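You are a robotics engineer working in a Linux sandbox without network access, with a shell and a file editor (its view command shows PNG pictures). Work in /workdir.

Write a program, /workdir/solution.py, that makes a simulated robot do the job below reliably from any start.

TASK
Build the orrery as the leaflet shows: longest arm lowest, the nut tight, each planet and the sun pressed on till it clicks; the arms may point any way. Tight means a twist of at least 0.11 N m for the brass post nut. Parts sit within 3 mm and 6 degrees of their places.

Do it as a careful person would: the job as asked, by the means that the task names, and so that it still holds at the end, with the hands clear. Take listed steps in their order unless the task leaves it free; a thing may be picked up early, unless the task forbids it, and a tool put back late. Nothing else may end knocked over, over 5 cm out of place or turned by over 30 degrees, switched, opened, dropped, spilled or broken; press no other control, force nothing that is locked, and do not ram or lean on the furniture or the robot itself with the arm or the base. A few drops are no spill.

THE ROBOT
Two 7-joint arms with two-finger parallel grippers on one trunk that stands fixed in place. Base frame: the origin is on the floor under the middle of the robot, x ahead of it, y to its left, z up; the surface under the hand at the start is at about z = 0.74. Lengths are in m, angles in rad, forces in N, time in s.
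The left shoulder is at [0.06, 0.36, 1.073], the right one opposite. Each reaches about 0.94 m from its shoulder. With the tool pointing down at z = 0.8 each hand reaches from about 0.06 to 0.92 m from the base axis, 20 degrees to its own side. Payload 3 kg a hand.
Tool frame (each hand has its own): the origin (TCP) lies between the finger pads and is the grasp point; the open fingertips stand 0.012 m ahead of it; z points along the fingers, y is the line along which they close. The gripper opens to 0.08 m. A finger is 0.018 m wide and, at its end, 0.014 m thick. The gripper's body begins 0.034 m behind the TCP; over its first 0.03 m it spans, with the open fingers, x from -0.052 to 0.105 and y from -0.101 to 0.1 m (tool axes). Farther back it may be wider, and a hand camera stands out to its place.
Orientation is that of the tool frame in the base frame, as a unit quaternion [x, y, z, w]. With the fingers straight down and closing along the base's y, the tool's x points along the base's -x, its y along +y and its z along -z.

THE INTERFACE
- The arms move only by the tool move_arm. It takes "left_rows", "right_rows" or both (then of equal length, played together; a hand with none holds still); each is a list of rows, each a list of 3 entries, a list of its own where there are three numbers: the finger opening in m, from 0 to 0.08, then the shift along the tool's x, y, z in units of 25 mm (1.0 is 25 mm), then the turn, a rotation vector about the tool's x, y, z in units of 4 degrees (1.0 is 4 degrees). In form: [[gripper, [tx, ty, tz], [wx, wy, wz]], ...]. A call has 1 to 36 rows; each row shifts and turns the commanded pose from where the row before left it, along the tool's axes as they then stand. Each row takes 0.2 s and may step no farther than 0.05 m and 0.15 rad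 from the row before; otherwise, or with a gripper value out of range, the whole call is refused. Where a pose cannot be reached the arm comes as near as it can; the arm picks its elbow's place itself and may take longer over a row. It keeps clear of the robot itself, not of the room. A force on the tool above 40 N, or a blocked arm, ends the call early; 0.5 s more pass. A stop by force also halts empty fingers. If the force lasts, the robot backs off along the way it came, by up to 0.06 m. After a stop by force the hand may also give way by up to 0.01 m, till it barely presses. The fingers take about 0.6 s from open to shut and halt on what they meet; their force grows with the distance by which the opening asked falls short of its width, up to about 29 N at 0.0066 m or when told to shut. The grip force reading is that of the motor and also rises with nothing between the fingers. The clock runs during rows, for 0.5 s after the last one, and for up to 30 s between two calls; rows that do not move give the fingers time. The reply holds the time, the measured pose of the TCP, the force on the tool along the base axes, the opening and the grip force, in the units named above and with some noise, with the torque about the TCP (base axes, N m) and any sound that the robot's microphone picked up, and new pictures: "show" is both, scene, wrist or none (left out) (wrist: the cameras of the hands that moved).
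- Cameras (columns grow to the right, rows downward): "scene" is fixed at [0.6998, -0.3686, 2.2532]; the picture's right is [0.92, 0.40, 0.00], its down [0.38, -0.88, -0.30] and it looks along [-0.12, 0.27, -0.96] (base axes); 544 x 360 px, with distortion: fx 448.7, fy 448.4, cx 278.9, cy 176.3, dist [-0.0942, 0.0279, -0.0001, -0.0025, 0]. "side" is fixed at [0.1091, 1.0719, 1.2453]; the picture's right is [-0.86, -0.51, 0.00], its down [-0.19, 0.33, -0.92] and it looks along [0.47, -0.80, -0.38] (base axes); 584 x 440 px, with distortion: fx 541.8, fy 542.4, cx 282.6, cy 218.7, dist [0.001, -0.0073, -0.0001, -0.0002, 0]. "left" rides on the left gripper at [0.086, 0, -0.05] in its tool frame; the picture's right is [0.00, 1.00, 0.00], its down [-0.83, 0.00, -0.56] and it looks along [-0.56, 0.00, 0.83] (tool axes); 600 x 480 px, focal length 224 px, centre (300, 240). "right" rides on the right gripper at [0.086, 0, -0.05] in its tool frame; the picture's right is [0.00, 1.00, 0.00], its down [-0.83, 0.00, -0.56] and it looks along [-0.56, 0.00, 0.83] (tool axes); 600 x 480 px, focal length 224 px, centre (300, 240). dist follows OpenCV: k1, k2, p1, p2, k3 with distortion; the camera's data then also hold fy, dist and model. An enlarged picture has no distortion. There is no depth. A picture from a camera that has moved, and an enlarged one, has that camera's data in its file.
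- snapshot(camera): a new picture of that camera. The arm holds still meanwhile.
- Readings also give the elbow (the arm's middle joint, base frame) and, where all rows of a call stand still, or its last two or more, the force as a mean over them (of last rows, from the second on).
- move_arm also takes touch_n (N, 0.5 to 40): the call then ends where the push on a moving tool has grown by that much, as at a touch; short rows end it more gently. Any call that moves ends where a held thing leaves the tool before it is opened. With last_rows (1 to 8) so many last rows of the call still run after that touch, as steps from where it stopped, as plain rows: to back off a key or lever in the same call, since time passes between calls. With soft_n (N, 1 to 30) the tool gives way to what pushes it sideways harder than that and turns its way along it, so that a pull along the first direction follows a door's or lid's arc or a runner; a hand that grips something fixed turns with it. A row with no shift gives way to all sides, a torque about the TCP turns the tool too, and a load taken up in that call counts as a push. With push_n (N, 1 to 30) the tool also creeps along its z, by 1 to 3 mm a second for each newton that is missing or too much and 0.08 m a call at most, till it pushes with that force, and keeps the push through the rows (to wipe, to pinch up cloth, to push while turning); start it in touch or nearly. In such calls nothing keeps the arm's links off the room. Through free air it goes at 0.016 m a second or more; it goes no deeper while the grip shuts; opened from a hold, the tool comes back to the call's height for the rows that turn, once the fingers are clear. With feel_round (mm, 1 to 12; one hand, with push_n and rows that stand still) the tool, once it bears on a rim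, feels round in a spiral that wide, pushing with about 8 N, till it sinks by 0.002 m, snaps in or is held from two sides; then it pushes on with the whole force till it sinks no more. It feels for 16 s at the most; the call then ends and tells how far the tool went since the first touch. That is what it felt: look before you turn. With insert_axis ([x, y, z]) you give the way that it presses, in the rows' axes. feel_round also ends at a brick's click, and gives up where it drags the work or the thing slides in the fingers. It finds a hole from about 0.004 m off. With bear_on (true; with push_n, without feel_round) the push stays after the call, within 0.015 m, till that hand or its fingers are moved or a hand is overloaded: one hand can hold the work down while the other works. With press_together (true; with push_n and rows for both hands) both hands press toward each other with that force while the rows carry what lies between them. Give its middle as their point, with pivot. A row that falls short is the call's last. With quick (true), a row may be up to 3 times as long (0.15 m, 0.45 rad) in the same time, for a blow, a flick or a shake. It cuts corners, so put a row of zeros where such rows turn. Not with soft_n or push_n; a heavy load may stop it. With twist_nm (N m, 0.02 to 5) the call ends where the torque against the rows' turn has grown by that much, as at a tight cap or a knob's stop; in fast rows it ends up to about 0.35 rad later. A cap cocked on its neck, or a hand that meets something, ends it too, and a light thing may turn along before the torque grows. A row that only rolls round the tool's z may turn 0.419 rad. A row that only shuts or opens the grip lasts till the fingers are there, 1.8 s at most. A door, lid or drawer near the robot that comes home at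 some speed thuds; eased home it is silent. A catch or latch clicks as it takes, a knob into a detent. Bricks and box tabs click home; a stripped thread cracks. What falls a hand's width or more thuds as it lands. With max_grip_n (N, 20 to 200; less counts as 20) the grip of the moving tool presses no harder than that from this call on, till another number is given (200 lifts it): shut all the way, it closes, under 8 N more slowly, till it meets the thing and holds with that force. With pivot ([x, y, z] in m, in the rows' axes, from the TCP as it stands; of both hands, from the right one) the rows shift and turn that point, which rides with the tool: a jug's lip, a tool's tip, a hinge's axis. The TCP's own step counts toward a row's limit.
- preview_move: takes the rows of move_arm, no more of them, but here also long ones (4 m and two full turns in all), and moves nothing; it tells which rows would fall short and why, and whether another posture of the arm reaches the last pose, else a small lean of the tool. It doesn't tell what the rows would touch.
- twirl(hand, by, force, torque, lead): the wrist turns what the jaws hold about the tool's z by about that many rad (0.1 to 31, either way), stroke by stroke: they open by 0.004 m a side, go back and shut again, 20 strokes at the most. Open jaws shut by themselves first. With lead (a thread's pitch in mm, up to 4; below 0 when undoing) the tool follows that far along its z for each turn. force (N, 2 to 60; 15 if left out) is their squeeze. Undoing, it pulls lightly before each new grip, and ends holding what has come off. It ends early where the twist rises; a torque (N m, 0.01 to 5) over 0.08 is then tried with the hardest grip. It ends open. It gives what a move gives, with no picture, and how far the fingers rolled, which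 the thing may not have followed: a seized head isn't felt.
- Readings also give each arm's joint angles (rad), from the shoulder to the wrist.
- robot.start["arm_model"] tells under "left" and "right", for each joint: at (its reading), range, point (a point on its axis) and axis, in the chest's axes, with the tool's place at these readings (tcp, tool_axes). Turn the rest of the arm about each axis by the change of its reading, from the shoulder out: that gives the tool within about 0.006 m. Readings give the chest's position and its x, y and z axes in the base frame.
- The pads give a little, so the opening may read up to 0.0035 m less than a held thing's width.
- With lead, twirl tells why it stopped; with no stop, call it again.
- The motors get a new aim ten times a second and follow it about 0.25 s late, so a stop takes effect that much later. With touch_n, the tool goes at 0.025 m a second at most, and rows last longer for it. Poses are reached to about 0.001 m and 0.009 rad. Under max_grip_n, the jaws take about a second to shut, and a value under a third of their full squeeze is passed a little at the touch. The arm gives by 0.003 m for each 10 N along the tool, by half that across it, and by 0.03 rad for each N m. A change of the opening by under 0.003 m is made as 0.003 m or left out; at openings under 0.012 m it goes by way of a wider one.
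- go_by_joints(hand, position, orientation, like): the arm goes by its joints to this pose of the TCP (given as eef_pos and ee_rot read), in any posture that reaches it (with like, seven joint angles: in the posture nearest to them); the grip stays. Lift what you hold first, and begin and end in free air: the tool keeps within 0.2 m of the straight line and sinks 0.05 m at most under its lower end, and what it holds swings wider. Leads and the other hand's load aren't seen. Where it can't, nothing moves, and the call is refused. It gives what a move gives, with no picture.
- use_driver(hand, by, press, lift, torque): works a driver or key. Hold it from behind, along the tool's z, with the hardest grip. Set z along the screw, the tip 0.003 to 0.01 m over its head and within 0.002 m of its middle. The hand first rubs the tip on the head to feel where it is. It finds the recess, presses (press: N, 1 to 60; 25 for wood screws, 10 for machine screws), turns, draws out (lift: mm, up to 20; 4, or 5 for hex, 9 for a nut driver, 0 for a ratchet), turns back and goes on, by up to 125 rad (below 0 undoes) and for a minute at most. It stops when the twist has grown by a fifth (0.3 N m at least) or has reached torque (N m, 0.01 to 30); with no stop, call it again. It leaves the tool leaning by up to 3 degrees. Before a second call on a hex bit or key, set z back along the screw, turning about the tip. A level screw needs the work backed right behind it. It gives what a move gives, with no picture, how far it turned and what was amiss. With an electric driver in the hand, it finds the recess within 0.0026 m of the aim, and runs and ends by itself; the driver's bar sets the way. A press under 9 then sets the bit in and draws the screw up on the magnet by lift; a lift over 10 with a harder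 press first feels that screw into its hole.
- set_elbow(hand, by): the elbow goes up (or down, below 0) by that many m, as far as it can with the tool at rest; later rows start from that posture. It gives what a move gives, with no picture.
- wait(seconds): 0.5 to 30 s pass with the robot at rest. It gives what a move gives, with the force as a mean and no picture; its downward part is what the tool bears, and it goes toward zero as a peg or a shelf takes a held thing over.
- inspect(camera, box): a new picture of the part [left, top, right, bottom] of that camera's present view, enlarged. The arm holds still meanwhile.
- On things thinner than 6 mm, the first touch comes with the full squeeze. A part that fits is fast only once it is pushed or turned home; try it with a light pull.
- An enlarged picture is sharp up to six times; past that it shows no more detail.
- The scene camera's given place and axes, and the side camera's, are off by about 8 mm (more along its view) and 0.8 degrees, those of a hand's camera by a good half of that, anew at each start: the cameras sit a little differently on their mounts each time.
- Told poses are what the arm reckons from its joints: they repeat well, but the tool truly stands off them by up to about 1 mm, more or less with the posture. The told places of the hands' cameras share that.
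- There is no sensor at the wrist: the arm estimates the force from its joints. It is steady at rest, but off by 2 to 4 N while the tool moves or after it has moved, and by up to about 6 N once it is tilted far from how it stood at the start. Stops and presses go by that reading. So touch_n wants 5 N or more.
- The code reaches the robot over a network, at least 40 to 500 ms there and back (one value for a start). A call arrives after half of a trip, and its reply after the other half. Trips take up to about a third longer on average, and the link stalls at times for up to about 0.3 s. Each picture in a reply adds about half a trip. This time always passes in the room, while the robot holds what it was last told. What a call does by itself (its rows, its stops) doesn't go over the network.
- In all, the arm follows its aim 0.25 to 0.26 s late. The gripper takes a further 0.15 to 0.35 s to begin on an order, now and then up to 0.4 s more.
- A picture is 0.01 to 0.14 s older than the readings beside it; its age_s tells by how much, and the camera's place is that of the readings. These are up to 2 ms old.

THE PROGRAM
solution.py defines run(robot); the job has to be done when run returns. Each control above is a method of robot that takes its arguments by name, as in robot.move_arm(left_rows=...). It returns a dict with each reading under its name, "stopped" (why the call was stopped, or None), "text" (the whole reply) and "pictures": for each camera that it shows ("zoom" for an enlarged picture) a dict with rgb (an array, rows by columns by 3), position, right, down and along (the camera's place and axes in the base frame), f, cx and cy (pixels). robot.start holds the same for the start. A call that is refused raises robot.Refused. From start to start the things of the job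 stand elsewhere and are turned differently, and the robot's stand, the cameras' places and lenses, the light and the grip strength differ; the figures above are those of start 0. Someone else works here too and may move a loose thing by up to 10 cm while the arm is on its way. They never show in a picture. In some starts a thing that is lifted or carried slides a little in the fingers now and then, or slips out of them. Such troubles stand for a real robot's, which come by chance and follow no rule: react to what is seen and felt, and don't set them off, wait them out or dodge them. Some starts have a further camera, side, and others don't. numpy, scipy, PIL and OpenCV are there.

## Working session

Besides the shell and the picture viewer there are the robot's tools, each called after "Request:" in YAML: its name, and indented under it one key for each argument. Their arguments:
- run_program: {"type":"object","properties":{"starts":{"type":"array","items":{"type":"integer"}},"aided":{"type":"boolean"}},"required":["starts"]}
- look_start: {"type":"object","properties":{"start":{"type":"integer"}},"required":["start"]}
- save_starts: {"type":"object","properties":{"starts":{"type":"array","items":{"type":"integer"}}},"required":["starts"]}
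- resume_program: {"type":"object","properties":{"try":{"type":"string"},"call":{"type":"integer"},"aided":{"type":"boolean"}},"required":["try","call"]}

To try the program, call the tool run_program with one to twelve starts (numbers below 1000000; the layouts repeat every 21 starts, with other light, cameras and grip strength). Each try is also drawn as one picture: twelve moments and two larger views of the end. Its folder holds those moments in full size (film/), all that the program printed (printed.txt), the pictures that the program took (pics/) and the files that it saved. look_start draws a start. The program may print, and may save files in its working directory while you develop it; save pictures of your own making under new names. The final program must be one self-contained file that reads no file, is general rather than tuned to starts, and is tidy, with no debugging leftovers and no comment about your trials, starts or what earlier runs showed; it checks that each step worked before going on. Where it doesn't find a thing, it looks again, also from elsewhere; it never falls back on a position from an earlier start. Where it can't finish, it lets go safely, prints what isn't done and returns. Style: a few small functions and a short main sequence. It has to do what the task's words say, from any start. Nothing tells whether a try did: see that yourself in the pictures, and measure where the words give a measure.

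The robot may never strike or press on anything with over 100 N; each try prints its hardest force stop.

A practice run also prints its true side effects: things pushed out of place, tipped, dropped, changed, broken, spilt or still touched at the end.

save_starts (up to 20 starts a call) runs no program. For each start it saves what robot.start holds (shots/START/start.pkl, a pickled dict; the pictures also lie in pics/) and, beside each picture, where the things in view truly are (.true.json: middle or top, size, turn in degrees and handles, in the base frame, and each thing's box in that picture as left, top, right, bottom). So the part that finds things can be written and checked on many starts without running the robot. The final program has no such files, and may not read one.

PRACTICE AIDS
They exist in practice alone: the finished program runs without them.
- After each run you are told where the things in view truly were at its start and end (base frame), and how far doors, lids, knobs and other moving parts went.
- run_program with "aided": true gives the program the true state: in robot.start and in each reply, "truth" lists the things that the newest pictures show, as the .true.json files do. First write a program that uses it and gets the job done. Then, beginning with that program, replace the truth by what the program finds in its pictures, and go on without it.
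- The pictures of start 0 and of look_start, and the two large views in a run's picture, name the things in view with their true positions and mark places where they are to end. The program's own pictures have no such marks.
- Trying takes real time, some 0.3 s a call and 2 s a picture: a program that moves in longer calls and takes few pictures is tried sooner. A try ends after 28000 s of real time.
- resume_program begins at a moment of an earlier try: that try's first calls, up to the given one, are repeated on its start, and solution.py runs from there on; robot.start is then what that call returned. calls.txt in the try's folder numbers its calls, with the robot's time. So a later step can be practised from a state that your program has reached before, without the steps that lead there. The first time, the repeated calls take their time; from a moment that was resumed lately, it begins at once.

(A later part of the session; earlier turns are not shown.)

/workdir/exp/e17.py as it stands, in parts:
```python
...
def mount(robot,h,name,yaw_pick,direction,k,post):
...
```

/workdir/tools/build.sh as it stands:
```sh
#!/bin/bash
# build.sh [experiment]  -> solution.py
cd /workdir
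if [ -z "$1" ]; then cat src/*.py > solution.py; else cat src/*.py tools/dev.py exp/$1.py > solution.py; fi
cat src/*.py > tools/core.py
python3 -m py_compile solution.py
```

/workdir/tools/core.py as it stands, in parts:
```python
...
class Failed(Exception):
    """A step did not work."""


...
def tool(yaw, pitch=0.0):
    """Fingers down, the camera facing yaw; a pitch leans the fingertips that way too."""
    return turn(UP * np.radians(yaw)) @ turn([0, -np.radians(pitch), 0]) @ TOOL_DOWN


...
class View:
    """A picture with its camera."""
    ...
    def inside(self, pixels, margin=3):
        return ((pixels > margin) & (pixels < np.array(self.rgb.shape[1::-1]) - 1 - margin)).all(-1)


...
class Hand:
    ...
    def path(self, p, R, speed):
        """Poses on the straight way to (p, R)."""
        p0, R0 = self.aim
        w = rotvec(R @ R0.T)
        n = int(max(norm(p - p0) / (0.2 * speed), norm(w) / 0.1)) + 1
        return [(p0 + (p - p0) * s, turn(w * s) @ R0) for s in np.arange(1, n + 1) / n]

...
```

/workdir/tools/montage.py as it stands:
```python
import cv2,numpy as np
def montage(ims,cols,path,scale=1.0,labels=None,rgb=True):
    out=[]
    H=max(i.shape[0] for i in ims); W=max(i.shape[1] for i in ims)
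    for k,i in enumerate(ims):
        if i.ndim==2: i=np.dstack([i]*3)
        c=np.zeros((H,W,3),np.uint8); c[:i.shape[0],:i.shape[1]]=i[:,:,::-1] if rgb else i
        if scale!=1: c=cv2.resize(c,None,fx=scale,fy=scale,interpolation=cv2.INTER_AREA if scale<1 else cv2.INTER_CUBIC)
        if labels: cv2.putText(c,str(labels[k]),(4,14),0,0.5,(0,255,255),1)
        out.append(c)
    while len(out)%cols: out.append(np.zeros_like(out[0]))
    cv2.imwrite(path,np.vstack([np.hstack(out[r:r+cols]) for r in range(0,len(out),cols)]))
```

View /workdir/view/a.png

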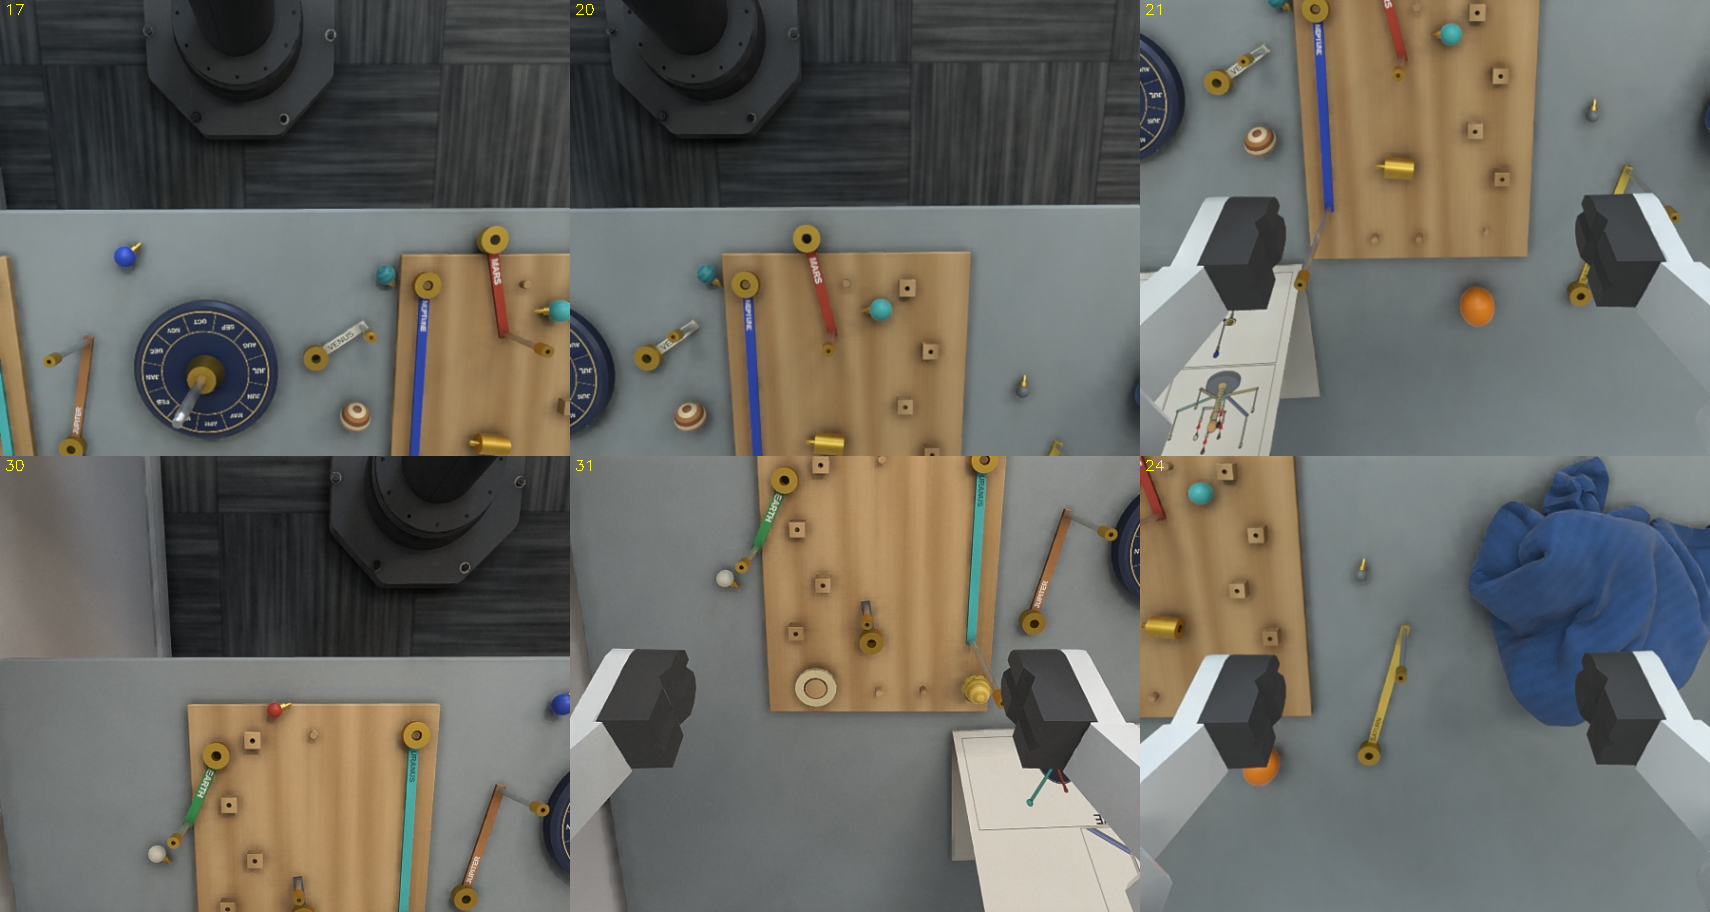

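```bash
cd /workdir
cp -r src old_src; rm src/*; cat > src/10_geometry.py <<'E'
"""Builds the orrery in the leaflet's order: the arms, the nut, the sun, the planets and the ring."""
from dataclasses import dataclass, field
from functools import cached_property, lru_cache
from itertools import product

import cv2
import numpy as np
from numpy.linalg import inv, norm
from scipy.spatial.transform import Rotation

UP = np.array([0.0, 0.0, 1.0])
TOOL_DOWN = np.diag([-1.0, 1.0, -1.0])
CAMERA_AT = np.array([0.086, 0.0, -0.05])
CAMERA_AXES = np.array([[0.0, -0.8269, -0.5623], [1.0, 0.0, 0.0], [0.0, -0.5623, 0.8269]])
YAWS = np.arange(-180, 180, 15)

TABLE_Z, TRAY_Z = 0.740, 0.749
DIAL_HEIGHT, DIAL_RINGS = 0.019, (0.0647, 0.0446)
COLLAR_HEIGHT, SHOULDER_HEIGHT, POST_HEIGHT = 0.040, 0.129, 0.141
HUB_HEIGHT, SOCKET_HEIGHT, PEG_LENGTH, PIN_LENGTH = 0.011, 0.012, 0.011, 0.0075
NUT_HEIGHT, NUT_PIN_HEIGHT, SUN_RADIUS = 0.030, 0.0405, 0.020

# colour, the arm's length and height, the ball's radius, and the way the arm is to point
PLANETS = {"neptune": ("blue", 0.223, 0.118, 0.0105, 150), "uranus": ("teal", 0.199, 0.107, 0.011, -150),
           "saturn": ("yellow", 0.164, 0.094, 0.013, 180), "jupiter": ("brown", 0.124, 0.080, 0.016, 0),
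           "mars": ("red", 0.098, 0.077, 0.0075, 180), "earth": ("green", 0.078, 0.064, 0.0095, 0),
           "venus": ("white", 0.058, 0.053, 0.009, 180), "mercury": ("grey", 0.040, 0.044, 0.0065, 0)}


class Failed(Exception):
    """A step did not work."""


# ---------------------------------------------------------------- geometry

def unit(v):
    return v / np.maximum(norm(v, axis=-1, keepdims=True), 1e-12)


def turn(rotvecs):
    w = np.asarray(rotvecs, float)
    return Rotation.from_rotvec(w.reshape(-1, 3).copy()).as_matrix().reshape(w.shape + (3,))


def rotvec(R):
    return Rotation.from_matrix(R).as_rotvec()


def spin(degrees, axis=UP):
    return turn(np.radians(degrees)[..., None] * np.asarray(axis))


def swing(a, b):
    """The shortest turn that takes direction a to b."""
    axis = np.cross(a, b)
    return turn(unit(axis + 1e-9) * np.arctan2(norm(axis, axis=-1), (a * b).sum(-1))[..., None])


def angle(a, b):
    return np.degrees(np.arccos(np.clip((unit(a) * unit(b)).sum(-1), -1, 1)))


def heading(v):
    return np.degrees(np.arctan2(v[..., 1], v[..., 0]))


def toward(degrees):
    a = np.radians(degrees)
    return np.stack([np.cos(a), np.sin(a), 0 * a], -1)


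def tool(yaw, pitch=0.0):
    """Fingers down, the camera facing yaw; a pitch leans the fingertips that way too."""
    return spin(yaw) @ spin(pitch, [0, -1, 0]) @ TOOL_DOWN


def pose(p, R=np.eye(3)):
    """A pose as a 4 x 4 matrix, or a stack of them."""
    p = np.asarray(p, float)
    T = np.zeros(np.broadcast_shapes(p.shape[:-1], R.shape[:-2]) + (4, 4))
    T[..., :3, :3], T[..., :3, 3], T[..., 3, 3] = R, p, 1
    return T


def place(T):
    return T[..., :3, 3]


def axes(T):
    return T[..., :3, :3]


def axis(T):
    return T[..., :3, 2]


def shifted(T, by):
    return pose(place(T) + by, axes(T))


def carried(T, points):
    """Points given in the frame T, in the frame that T is given in."""
    points = np.asarray(points, float)
    return points @ np.swapaxes(axes(T), -1, -2) + (place(T)[..., None, :] if points.ndim > 1 else place(T))


def grid(*values):
    """All combinations of the values, one column each."""
    return [column.ravel() for column in np.meshgrid(*values, indexing="ij")]


def circle(centre, normal, radius, n=32):
    u = unit(np.cross(normal, [0.3, 0.5, 0.8]))
    a = np.linspace(0, 2 * np.pi, n, endpoint=False)[:, None]
    return centre + radius * (np.cos(a) * u + np.sin(a) * np.cross(normal, u))


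E
cat > src/15_things.py <<'E'
# ---------------------------------------------------------------- things

@dataclass(eq=False)
class Solid:
    """A ball, a drum about z or a block, by its middle and its half sizes."""
    kind: str
    centre: np.ndarray
    half: np.ndarray
    colour: str = None
    bore: float = 0.0
    turned: np.ndarray = None

    def gap(self, points):
        """The distance to the surface, below 0 inside."""
        d = points - self.centre
        x, y, z = np.moveaxis(abs(d if self.turned is None else d @ self.turned), -1, 0)
        if self.kind == "ball":
            return np.sqrt(x * x + y * y + z * z) - self.half[0]
        if self.kind == "drum":
            r = np.sqrt(x * x + y * y)
            out = [np.maximum(r - self.half[0], self.bore - r if self.bore else -1), z - self.half[2]]
        else:
            out = [x - self.half[0], y - self.half[1], z - self.half[2]]
        return np.sqrt(sum(np.maximum(o, 0) ** 2 for o in out)) + np.minimum(np.maximum.reduce(out), 0)

    def beads(self):
        """Small balls that line the surface from inside, as rows of x, y, z and radius."""
        if self.kind == "ball":
            return np.append(self.centre, self.half[0])[None]
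        r = min(self.half.min(), max(0.002, 0.36 * self.half.min()))
        room = self.half - r
        cells = np.column_stack(grid(*[np.linspace(-1, 1, int(np.ceil(h / r)) + 1) for h in room]))
        cells = cells[abs(cells).max(1) == 1]
        if self.kind == "drum":
            cells[:, :2] = unit(cells[:, :2]) * abs(cells[:, :2]).max(1, keepdims=True)
        points = cells * room if self.turned is None else cells * room @ self.turned.T
        return np.column_stack([self.centre + points, np.full(len(points), r)])

    def edges(self, eye):
        """The curves that may show as edges from the eye."""
        d, r, h = eye - self.centre, self.half[0], self.half[2] * UP
        if self.kind == "block":
            return [self.centre + self.half * np.linspace([-0.9, y, z], [0.9, y, z], 16)
                    for y, z in product((-1, 1), (-1, 1))]
        if self.kind == "ball":
            k = r * r / (d @ d)
            return [circle(self.centre + k * d, unit(d), r * np.sqrt(1 - k), 64)]
        rims = [circle(self.centre + end, UP, radius) for end in (h, -h) for radius in (r, self.bore) if radius]
        side = np.degrees(np.arccos(min(1, r / norm(d[:2]))))
        return rims + [self.centre + r * toward(heading(d) + a) + np.linspace(-0.8 * h, 0.8 * h, 12)
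                       for a in (side, -side)]


def ball(centre, radius, colour=None):
    return Solid("ball", np.array(centre, float), np.full(3, radius), colour)


def drum(bottom, top, radius, colour=None, bore=0.0, x=0.0):
    return Solid("drum", np.array([x, 0, (bottom + top) / 2]), np.array([radius, radius, (top - bottom) / 2]),
                 colour, bore)


def block(low, high, colour=None):
    return Solid("block", np.add(low, high) / 2, abs(np.subtract(high, low)) / 2, colour)


@dataclass(eq=False)
class Thing:
    """Solids in a frame of their own, z up when built; pose is None while its place is not known."""
    name: str
    kind: str
    solids: list
    pose: np.ndarray = None
    fitted: bool = False
    shunned: list = field(default_factory=list)

    @cached_property
    def beads(self):
        return np.concatenate([solid.beads() for solid in self.solids])

    @cached_property
    def bounds(self):
        reach = np.array([s.half if s.turned is None else abs(s.turned) @ s.half for s in self.solids])
        centres = np.array([s.centre for s in self.solids])
        return block((centres - reach).min(0), (centres + reach).max(0))

    def gap(self, points):
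        local = carried(inv(self.pose), points)
        return np.minimum.reduce([solid.gap(local) for solid in self.solids])

    def at(self, T):
        return Thing(self.name, self.kind, self.solids, T)


def clearance(beads, things, most=0.03):
    """For each row of beads, how far they stay from the things."""
    gaps = np.full(len(beads), most)
    low, high = (beads[..., :3] - beads[..., 3:]).min(1), (beads[..., :3] + beads[..., 3:]).max(1)
    for thing in things:
        middle, half = carried(thing.pose, thing.bounds.centre), abs(axes(thing.pose)) @ thing.bounds.half + most
        rows = np.flatnonzero(((low < middle + half) & (high > middle - half)).all(1))
        row, column = np.nonzero((abs(beads[rows, :, :3] - middle) < half + beads[rows, :, 3:]).all(2))
        near = beads[rows[row], column]
        np.minimum.at(gaps, rows[row], thing.gap(near[:, :3]) - near[:, 3])
    return gaps


def beads_at(poses, beads):
    points = carried(poses, beads[:, :3])
    return np.concatenate([points, np.broadcast_to(beads[:, 3:], points.shape[:-1] + (1,))], -1)


def make_parts():
    """The kit's parts by name."""
    parts = [Thing("stand", "stand", [drum(0, DIAL_HEIGHT, 0.075), drum(DIAL_HEIGHT, COLLAR_HEIGHT, 0.017),
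                                      drum(COLLAR_HEIGHT, SHOULDER_HEIGHT, 0.005),
                                      drum(SHOULDER_HEIGHT, POST_HEIGHT, 0.004)])]
    for name, (colour, length, height, radius, _) in PLANETS.items():
        parts.append(Thing(name + " arm", "arm", [
            drum(0, HUB_HEIGHT, 0.013, "brass", 0.0051), block([0.013, -0.005, 0], [length + 0.005, 0.005, 0.004], colour),
            drum(0.004, height - SOCKET_HEIGHT, 0.003, x=length),
            drum(height - SOCKET_HEIGHT, height, 0.0055, "brass", 0.0021, x=length)]))
        collar = PIN_LENGTH - PEG_LENGTH - radius
        parts.append(Thing(name, "planet", [
            ball([0, 0, 0], radius, name), drum(collar, 0.001 - radius, 0.004, "brass"),
            drum(collar - PIN_LENGTH + 0.002, collar, 0.002, "brass")] + [drum(-0.0043, -0.001, 0.016)] * (name == "saturn")))
    parts += [Thing("nut", "nut", [drum(0, NUT_HEIGHT, 0.0108, "brass"), drum(NUT_HEIGHT, NUT_PIN_HEIGHT - 0.001, 0.003, "brass")]),
              Thing("sun", "sun", [ball([0, 0, 0], SUN_RADIUS, "orange")]),
              Thing("ring", "ring", [drum(-0.002, 0.002, 0.0225, "cream", 0.01335)])]
    return {part.name: part for part in parts}


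@lru_cache(maxsize=None)
def gripper(millimetres):
    """The gripper at that opening, in the tool's frame, fingers first."""
    w = millimetres / 2000
    fingers = [block([-x, side * w, back], [x, side * (w + thick), front]) for side in (1, -1) for x, thick, back, front
               in ((0.009, 0.015, 0.001, 0.0116), (0.0098, 0.018, -0.012, 0.003), (0.0105, 0.0245, -0.036, -0.010))]
    body = [block([-0.0195, -0.102, -0.06], [0.0195, 0.102, -0.034]), block([-0.024, -0.104, -0.106], [0.024, 0.104, -0.048]),
            block([-0.054, -0.018, -0.084], [-0.02, 0.018, -0.0435]), drum(-0.172, -0.104, 0.047),
            block([-0.03, -0.09, -0.142], [0.03, 0.09, -0.112]), block([0.02, -0.014, -0.1], [0.085, 0.014, -0.07]),
            Solid("block", np.array([0.0905, 0, -0.0645]), np.array([0.0145, 0.0145, 0.0145]), turned=spin(42, [0, 1, 0]))]
    return Thing("gripper", "gripper", fingers + body)


E
cat > src/30_hand.py <<'E'
# ---------------------------------------------------------------- the hands

class Linkage:
    """The joints of one arm; postures come in stacks, one to a row."""

    def __init__(self, start, side):
        model = start["arm_model"][side]
        chest, frame = np.array(start["chest position"]), np.array(start["chest axes"])
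        self.zero, self.limits = np.array(model["at"]), np.array(model["range"]).T
        self.points = chest + np.array(model["point"] + [model["tcp"]]) @ frame
        self.axes = unit(np.array(model["axis"]) @ frame)
        self.tool = (np.array(model["tool_axes"]) @ frame).T

    def forward(self, q):
        """The joints' points and axes, and the tool's pose."""
        R, points, pivots = np.eye(3)[None], [np.tile(self.points[0], (len(q), 1))], []
        for k, step in enumerate(turn((q - self.zero).T[..., None] * self.axes[:, None])):
            R = R @ step
            pivots.append(R @ self.axes[k])
            points.append(points[-1] + R @ (self.points[k + 1] - self.points[k]))
        return np.stack(points[:7], 1), np.stack(pivots, 1), pose(points[7], R @ self.tool)

    def solve(self, poses):
        """Postures with the elbow upright for these poses, and how far they stay off the joints' ends."""
        bearing = np.radians(heading(place(poses) - 0.2 * axis(poses) - self.points[0]))
        twist = np.arctan2(-poses[:, 1, 0] - poses[:, 0, 1], poses[:, 1, 1] - poses[:, 0, 0])
        q = np.column_stack([-bearing] + [np.full(len(poses), a) for a in (0, 0, 2.0, 0, 1.1)] + [twist - bearing])
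        for _ in range(20):
            points, pivots, now = self.forward(q)
            miss = np.hstack([place(poses) - place(now), 0.2 * rotvec(axes(poses @ inv(now)))])
            slope = np.concatenate([np.cross(pivots, place(now)[:, None] - points), 0.2 * pivots], 2)
            slope[:, 2] = 0
            step = np.linalg.solve(slope @ slope.transpose(0, 2, 1) + 1e-4 * np.eye(7), slope @ miss[..., None])[..., 0]
            q = q + step / np.maximum(1, abs(step).max(1, keepdims=True) / 0.4)
        middle = self.limits.mean(0)
        q = (q - middle + np.pi) % (2 * np.pi) - np.pi + middle
        room = np.column_stack([q - self.limits[0], self.limits[1] - q, q[:, 3] - 0.6, 2.0 - abs(q[:, 4])]).min(1)
        return q, np.where(norm(miss, axis=1) < 0.001, room, -1)

    def beads(self, q):
        """Balls round the links from the upper arm to the wrist, and the tool's pose."""
        points, pivots, T = self.forward(q)
        shoulder, bend, elbow, wrist, back, side = *points.transpose(1, 0, 2)[1:5], pivots[:, 4], pivots[:, 5]
        balls = [((shoulder + bend) / 2, 0.08), (bend, 0.09), (elbow, 0.11), (wrist + 0.38 * back, 0.09),
                 (wrist + 0.29 * back, 0.07), (wrist + 0.21 * back + 0.02 * side, 0.07),
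                 (wrist + 0.11 * back + 0.07 * side, 0.055), (wrist + 0.07 * side, 0.07), (wrist, 0.068)]
        balls += [(place(T) - depth * axis(T), 0.06) for depth in (0.19, 0.25)]
        return np.stack([np.column_stack([centre, np.full(len(q), r)]) for centre, r in balls], 1), T


class Hand:
    """One arm with its gripper and its camera."""

    def __init__(self, robot, side, world):
        self.robot, self.side, self.world = robot, side, world
        self.sign = 1 if side == "left" else -1
        self.linkage = Linkage(robot.start, side)
        self.home = pose([0.34, 0.38 * self.sign, 1.12], tool(0))
        self.mount = np.zeros(6)
        self.other = self.held = self.grasp = None
        self.read(robot.start, lost=True)
        self.opening = min(self.width, 0.08)

    def read(self, reply, lost=False):
        """Takes in a reply; lost says that the commanded pose is no longer known."""
        self.reply = reply
        self.pose = pose(reply[self.side + "_eef_pos"], Rotation.from_quat(reply[self.side + "_ee_rot"]).as_matrix())
        self.width = reply[self.side + "_gripper_width"]
        self.joints = np.array(reply[self.side + "_joint angles"])
        self.force = np.array(reply[self.side + "_contact_force"])
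        if lost or reply.get("stopped") or norm(place(self.aim) - place(self.pose)) > 0.012:
            self.aim = self.pose
        if self.held:
            self.held.pose = self.pose @ self.grasp
            if "left the tool" in (reply.get("stopped") or "") or self.width < 0.002:
                part, self.held = self.held, None
                raise Dropped(part)
        return reply.get("stopped")

    def body(self, q=None, opening=None):
        """The arm and its gripper as things to keep clear of."""
        beads, T = self.linkage.beads((self.joints if q is None else q)[None])
        base = [ball(self.linkage.points[0] - depth * UP, 0.1) for depth in (0, 0.12, 0.24)]
        return [Thing("arm", "robot", [ball(b[:3], b[3]) for b in beads[0]] + base, np.eye(4)),
                gripper(round(1000 * (self.width if opening is None else opening))).at(T[0])]

    def obstacles(self):
        return [thing for thing in self.world.things() if thing is not self.held] + self.other.body()

    def check(self, poses, opening, things, load=None):
        """Postures for these poses, and by how much each is clear of the things; -1 where it is out of reach."""
        beads = gripper(round(1000 * opening)).beads
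        gaps = clearance(beads_at(poses, beads if load is None else np.vstack([beads, load])), things)
        q, free = np.zeros((len(poses), 7)), np.flatnonzero(gaps > 0)
        if len(free):
            q[free], room = self.linkage.solve(poses[free])
            links = clearance(self.linkage.beads(q[free])[0], things)
            gaps[free] = np.where(room > 0.06, np.minimum.reduce([gaps[free], links, room / 20]), -1)
        return q, gaps

    def load(self):
        return beads_at(self.grasp, self.held.beads) if self.held else None

    def passes(self, postures, things):
        """Whether the arm keeps clear, by more the farther from both ends, on its way through these postures."""
        legs = [np.linspace(a, b, int(abs(b - a).max() / 0.05) + 2) for a, b in zip(postures, postures[1:])]
        links, poses = self.linkage.beads(np.concatenate(legs))
        for leg in np.split(place(poses), np.cumsum([len(leg) for leg in legs])[:-1]):
            if (leg[:, 2].min() < leg[[0, -1], 2].min() - 0.03
                    or norm(leg - np.linspace(leg[0], leg[-1], len(leg)), axis=1).max() > 0.16):
                return False
        beads = gripper(round(1000 * self.width)).beads
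        beads = beads_at(poses, np.vstack([beads, self.load()]) if self.held else beads)
        gaps = np.minimum(clearance(beads, things), clearance(links, things))
        gone = np.append(0, np.cumsum(norm(np.diff(place(poses), axis=0), axis=1)))
        wanted = np.minimum(min(gaps[0], 0.004) + 0.15 * gone, min(gaps[-1], 0.004) + 0.15 * (gone[-1] - gone))
        return bool((gaps > np.minimum(wanted, 0.018) - 0.001).all())

    def route(self, goal):
        """The lowest clear way to the goal, as stops with their postures."""
        things, rises = self.obstacles(), (0, 0.04, 0.09, 0.15, 0.23, 0.32)
        half = pose((place(self.pose) + place(goal)) / 2 * [0.85, 1, 0] + 1.08 * UP, tool(-20 * self.sign))
        stops = np.array([shifted(end, rise * UP) for end in (self.pose, goal) for rise in rises] + [half, self.home])
        q, room = self.linkage.solve(stops)
        n = len(rises)
        for via in ([], [2 * n], [2 * n + 1]):
            for up, down in sorted(product(range(n), range(n)), key=lambda k: rises[k[0]] + rises[k[1]]):
                way = [up] * (up > 0) + via + [n + down] * (down > 0) + [n]
                if room[way].min() > 0.03 and self.passes([self.joints, *q[way]], things):
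                    return zip(stops[way], q[way])
        raise Failed(f"the {self.side} hand finds no clear way to {np.round(place(goal), 3)}")

    def travel(self, goal):
        """Goes through free air to the goal."""
        for stop, q in self.route(goal):
            try:
                reply = self.robot.go_by_joints(hand=self.side, position=place(stop).tolist(), like=q.tolist(),
                                                orientation=Rotation.from_matrix(axes(stop)).as_quat().tolist())
            except self.robot.Refused as refusal:
                raise Failed(f"the {self.side} arm: {refusal}")
            self.aim = stop
            stopped = self.read(reply)
            if stopped:
                raise Failed(f"the {self.side} arm was stopped: {stopped}")

    def park(self):
        if norm(place(self.pose) - place(self.home)) > 0.02:
            self.travel(self.home)

    def play(self, poses, **options):
        """Goes through the poses, in the steps that the robot resolves; tells why it stopped early, if it did."""
        rows = []
        for T in poses:
            step = inv(self.aim) @ T
            shift, twist = np.round(place(step), 4), 2 * np.round(rotvec(axes(step)) / 2, 4)
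            rows.append([self.opening, (shift / 0.025).tolist(), (twist / np.radians(4)).tolist()])
            self.aim = self.aim @ pose(shift, turn(twist))
        return self.read(self.robot.move_arm(**{self.side + "_rows": rows}, **options))

    def move(self, goal, speed=0.1, **options):
        """A short straight move."""
        way, twist = place(goal) - place(self.aim), rotvec(axes(goal @ inv(self.aim)))
        n = min(36, int(max(norm(way) / (0.2 * speed), norm(twist) / 0.06)) + 1)
        parts = np.arange(1, n + 1)[:, None] / n
        return self.play(pose(place(self.aim) + parts * way, turn(parts * twist) @ axes(self.aim)), **options)

    def grip(self, opening):
        self.opening = float(np.clip(opening, 0, 0.08))
        self.play([self.aim] * 2)

    def look(self, point=None, span=0.0):
        """A picture, enlarged so that it shows about that span round the point."""
        if point is None:
            return View(self.robot.snapshot(camera=self.side)["pictures"][self.side], self.mount)
        v = carried(inv(self.pose @ pose(CAMERA_AT, CAMERA_AXES) @ pose(self.mount[:3])), point)
        half = np.array([300, 240]) * np.clip(223.5 * span * norm(v) / v[2] ** 2 / 480, 1 / 6, 1)
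        middle = np.clip([300, 240] + 223.5 * v[:2] / v[2], half, [600, 480] - half)
        box = [int(round(b)) for b in (*(middle - half), *(middle + half))]
        return View(self.robot.inspect(camera=self.side, box=box)["pictures"]["zoom"], self.mount)


E
cat > tools/t1.py <<'E'
import sys,pickle,time; sys.path.insert(0,'/workdir/tools')
from core import *
from montage import montage
np.set_printoptions(precision=4,suppress=True,linewidth=170)
st=pickle.load(open('/workdir/shots/0/start.pkl','rb'))
print(len(gripper(20).beads), [len(s.beads()) for s in gripper(20).solids], {n:len(p.beads) for n,p in make_parts().items() if n!='stand'})
ims=[]
for cam in ('side','scene'):
  for n in (0,5):
    st=pickle.load(open(f'/workdir/shots/{n}/start.pkl','rb'))
    p=st['pictures'][cam]; im=cv2.resize(p['rgb'],None,fx=1.4,fy=1.4)
    for side in ('left','right'):
        L=Linkage(st,side); q=np.array([st[side+'_joint angles']]); b,T=L.beads(q); print(q,L.solve(T))
        for x in np.vstack([b[0],beads_at(T[0],gripper(80).beads)[::3]]):
            v=(x[:3]-p['position'])@np.column_stack([p['right'],p['down'],p['along']]); xy=v[:2]/v[2]; xy*=1+p['dist'][0]*(xy@xy)
            cv2.circle(im,tuple(((xy*p['f']+[p['cx'],p['cy']])*1.4).astype(int)),int(1.4*x[3]*p['f']/v[2]),(255,0,255),1)
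    ims.append(im)
montage(ims,2,'/workdir/view/a.png',1.0)
E
tools/build.sh; cd tools; python3 t1.py
```

```text
1096 [54, 44, 44, 54, 44, 44, 270, 134, 34, 44, 246, 58, 26] {'neptune arm': 414, 'neptune': 11, 'uranus arm': 384, 'uranus': 11, 'saturn arm': 345, 'saturn': 111, 'jupiter arm': 299, 'jupiter': 11, 'mars arm': 281, 'mars': 11, 'earth arm': 250, 'earth': 11, 'venus arm': 235, 'venus': 11, 'mercury arm': 200, 'mercury': 11, 'nut': 46, 'sun': 1, 'ring': 144}
[[ 0.504  0.03   0.141  2.218 -0.005  0.895  0.651]] (array([[0.6444, 0.0297, 0.    , 2.218 , 0.0004, 0.895 , 0.6471]]), array([0.8189]))
[[-0.168 -0.51  -0.01   2.574 -0.005  1.077 -0.173]] (array([[-0.1788, -0.51  ,  0.    ,  2.574 ,  0.0005,  1.077 , -0.1777]]), array([0.4629]))
[[ 0.349 -0.099  0.082  2.335  0.01   0.904  0.426]] (array([[ 0.4319, -0.0987,  0.    ,  2.335 , -0.0003,  0.904 ,  0.4337]]), array([0.7019]))
[[ 0.021 -0.318 -0.005  2.501 -0.002  0.958  0.017]] (array([[ 0.0158, -0.318 ,  0.    ,  2.501 , -0.0001,  0.958 ,  0.0155]]), array([0.5359]))
[[ 0.504  0.03   0.141  2.218 -0.005  0.895  0.651]] (array([[0.6444, 0.0297, 0.    , 2.218 , 0.0004, 0.895 , 0.6471]]), array([0.8189]))
[[-0.168 -0.51  -0.01   2.574 -0.005  1.077 -0.173]] (array([[-0.1788, -0.51  ,  0.    ,  2.574 ,  0.0005,  1.077 , -0.1777]]), array([0.4629]))
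[[ 0.349 -0.099  0.082  2.335  0.01   0.904  0.426]] (array([[ 0.4319, -0.0987,  0.    ,  2.335 , -0.0003,  0.904 ,  0.4337]]), array([0.7019]))
[[ 0.021 -0.318 -0.005  2.501 -0.002  0.958  0.017]] (array([[ 0.0158, -0.318 ,  0.    ,  2.501 , -0.0001,  0.958 ,  0.0155]]), array([0.5359]))
```

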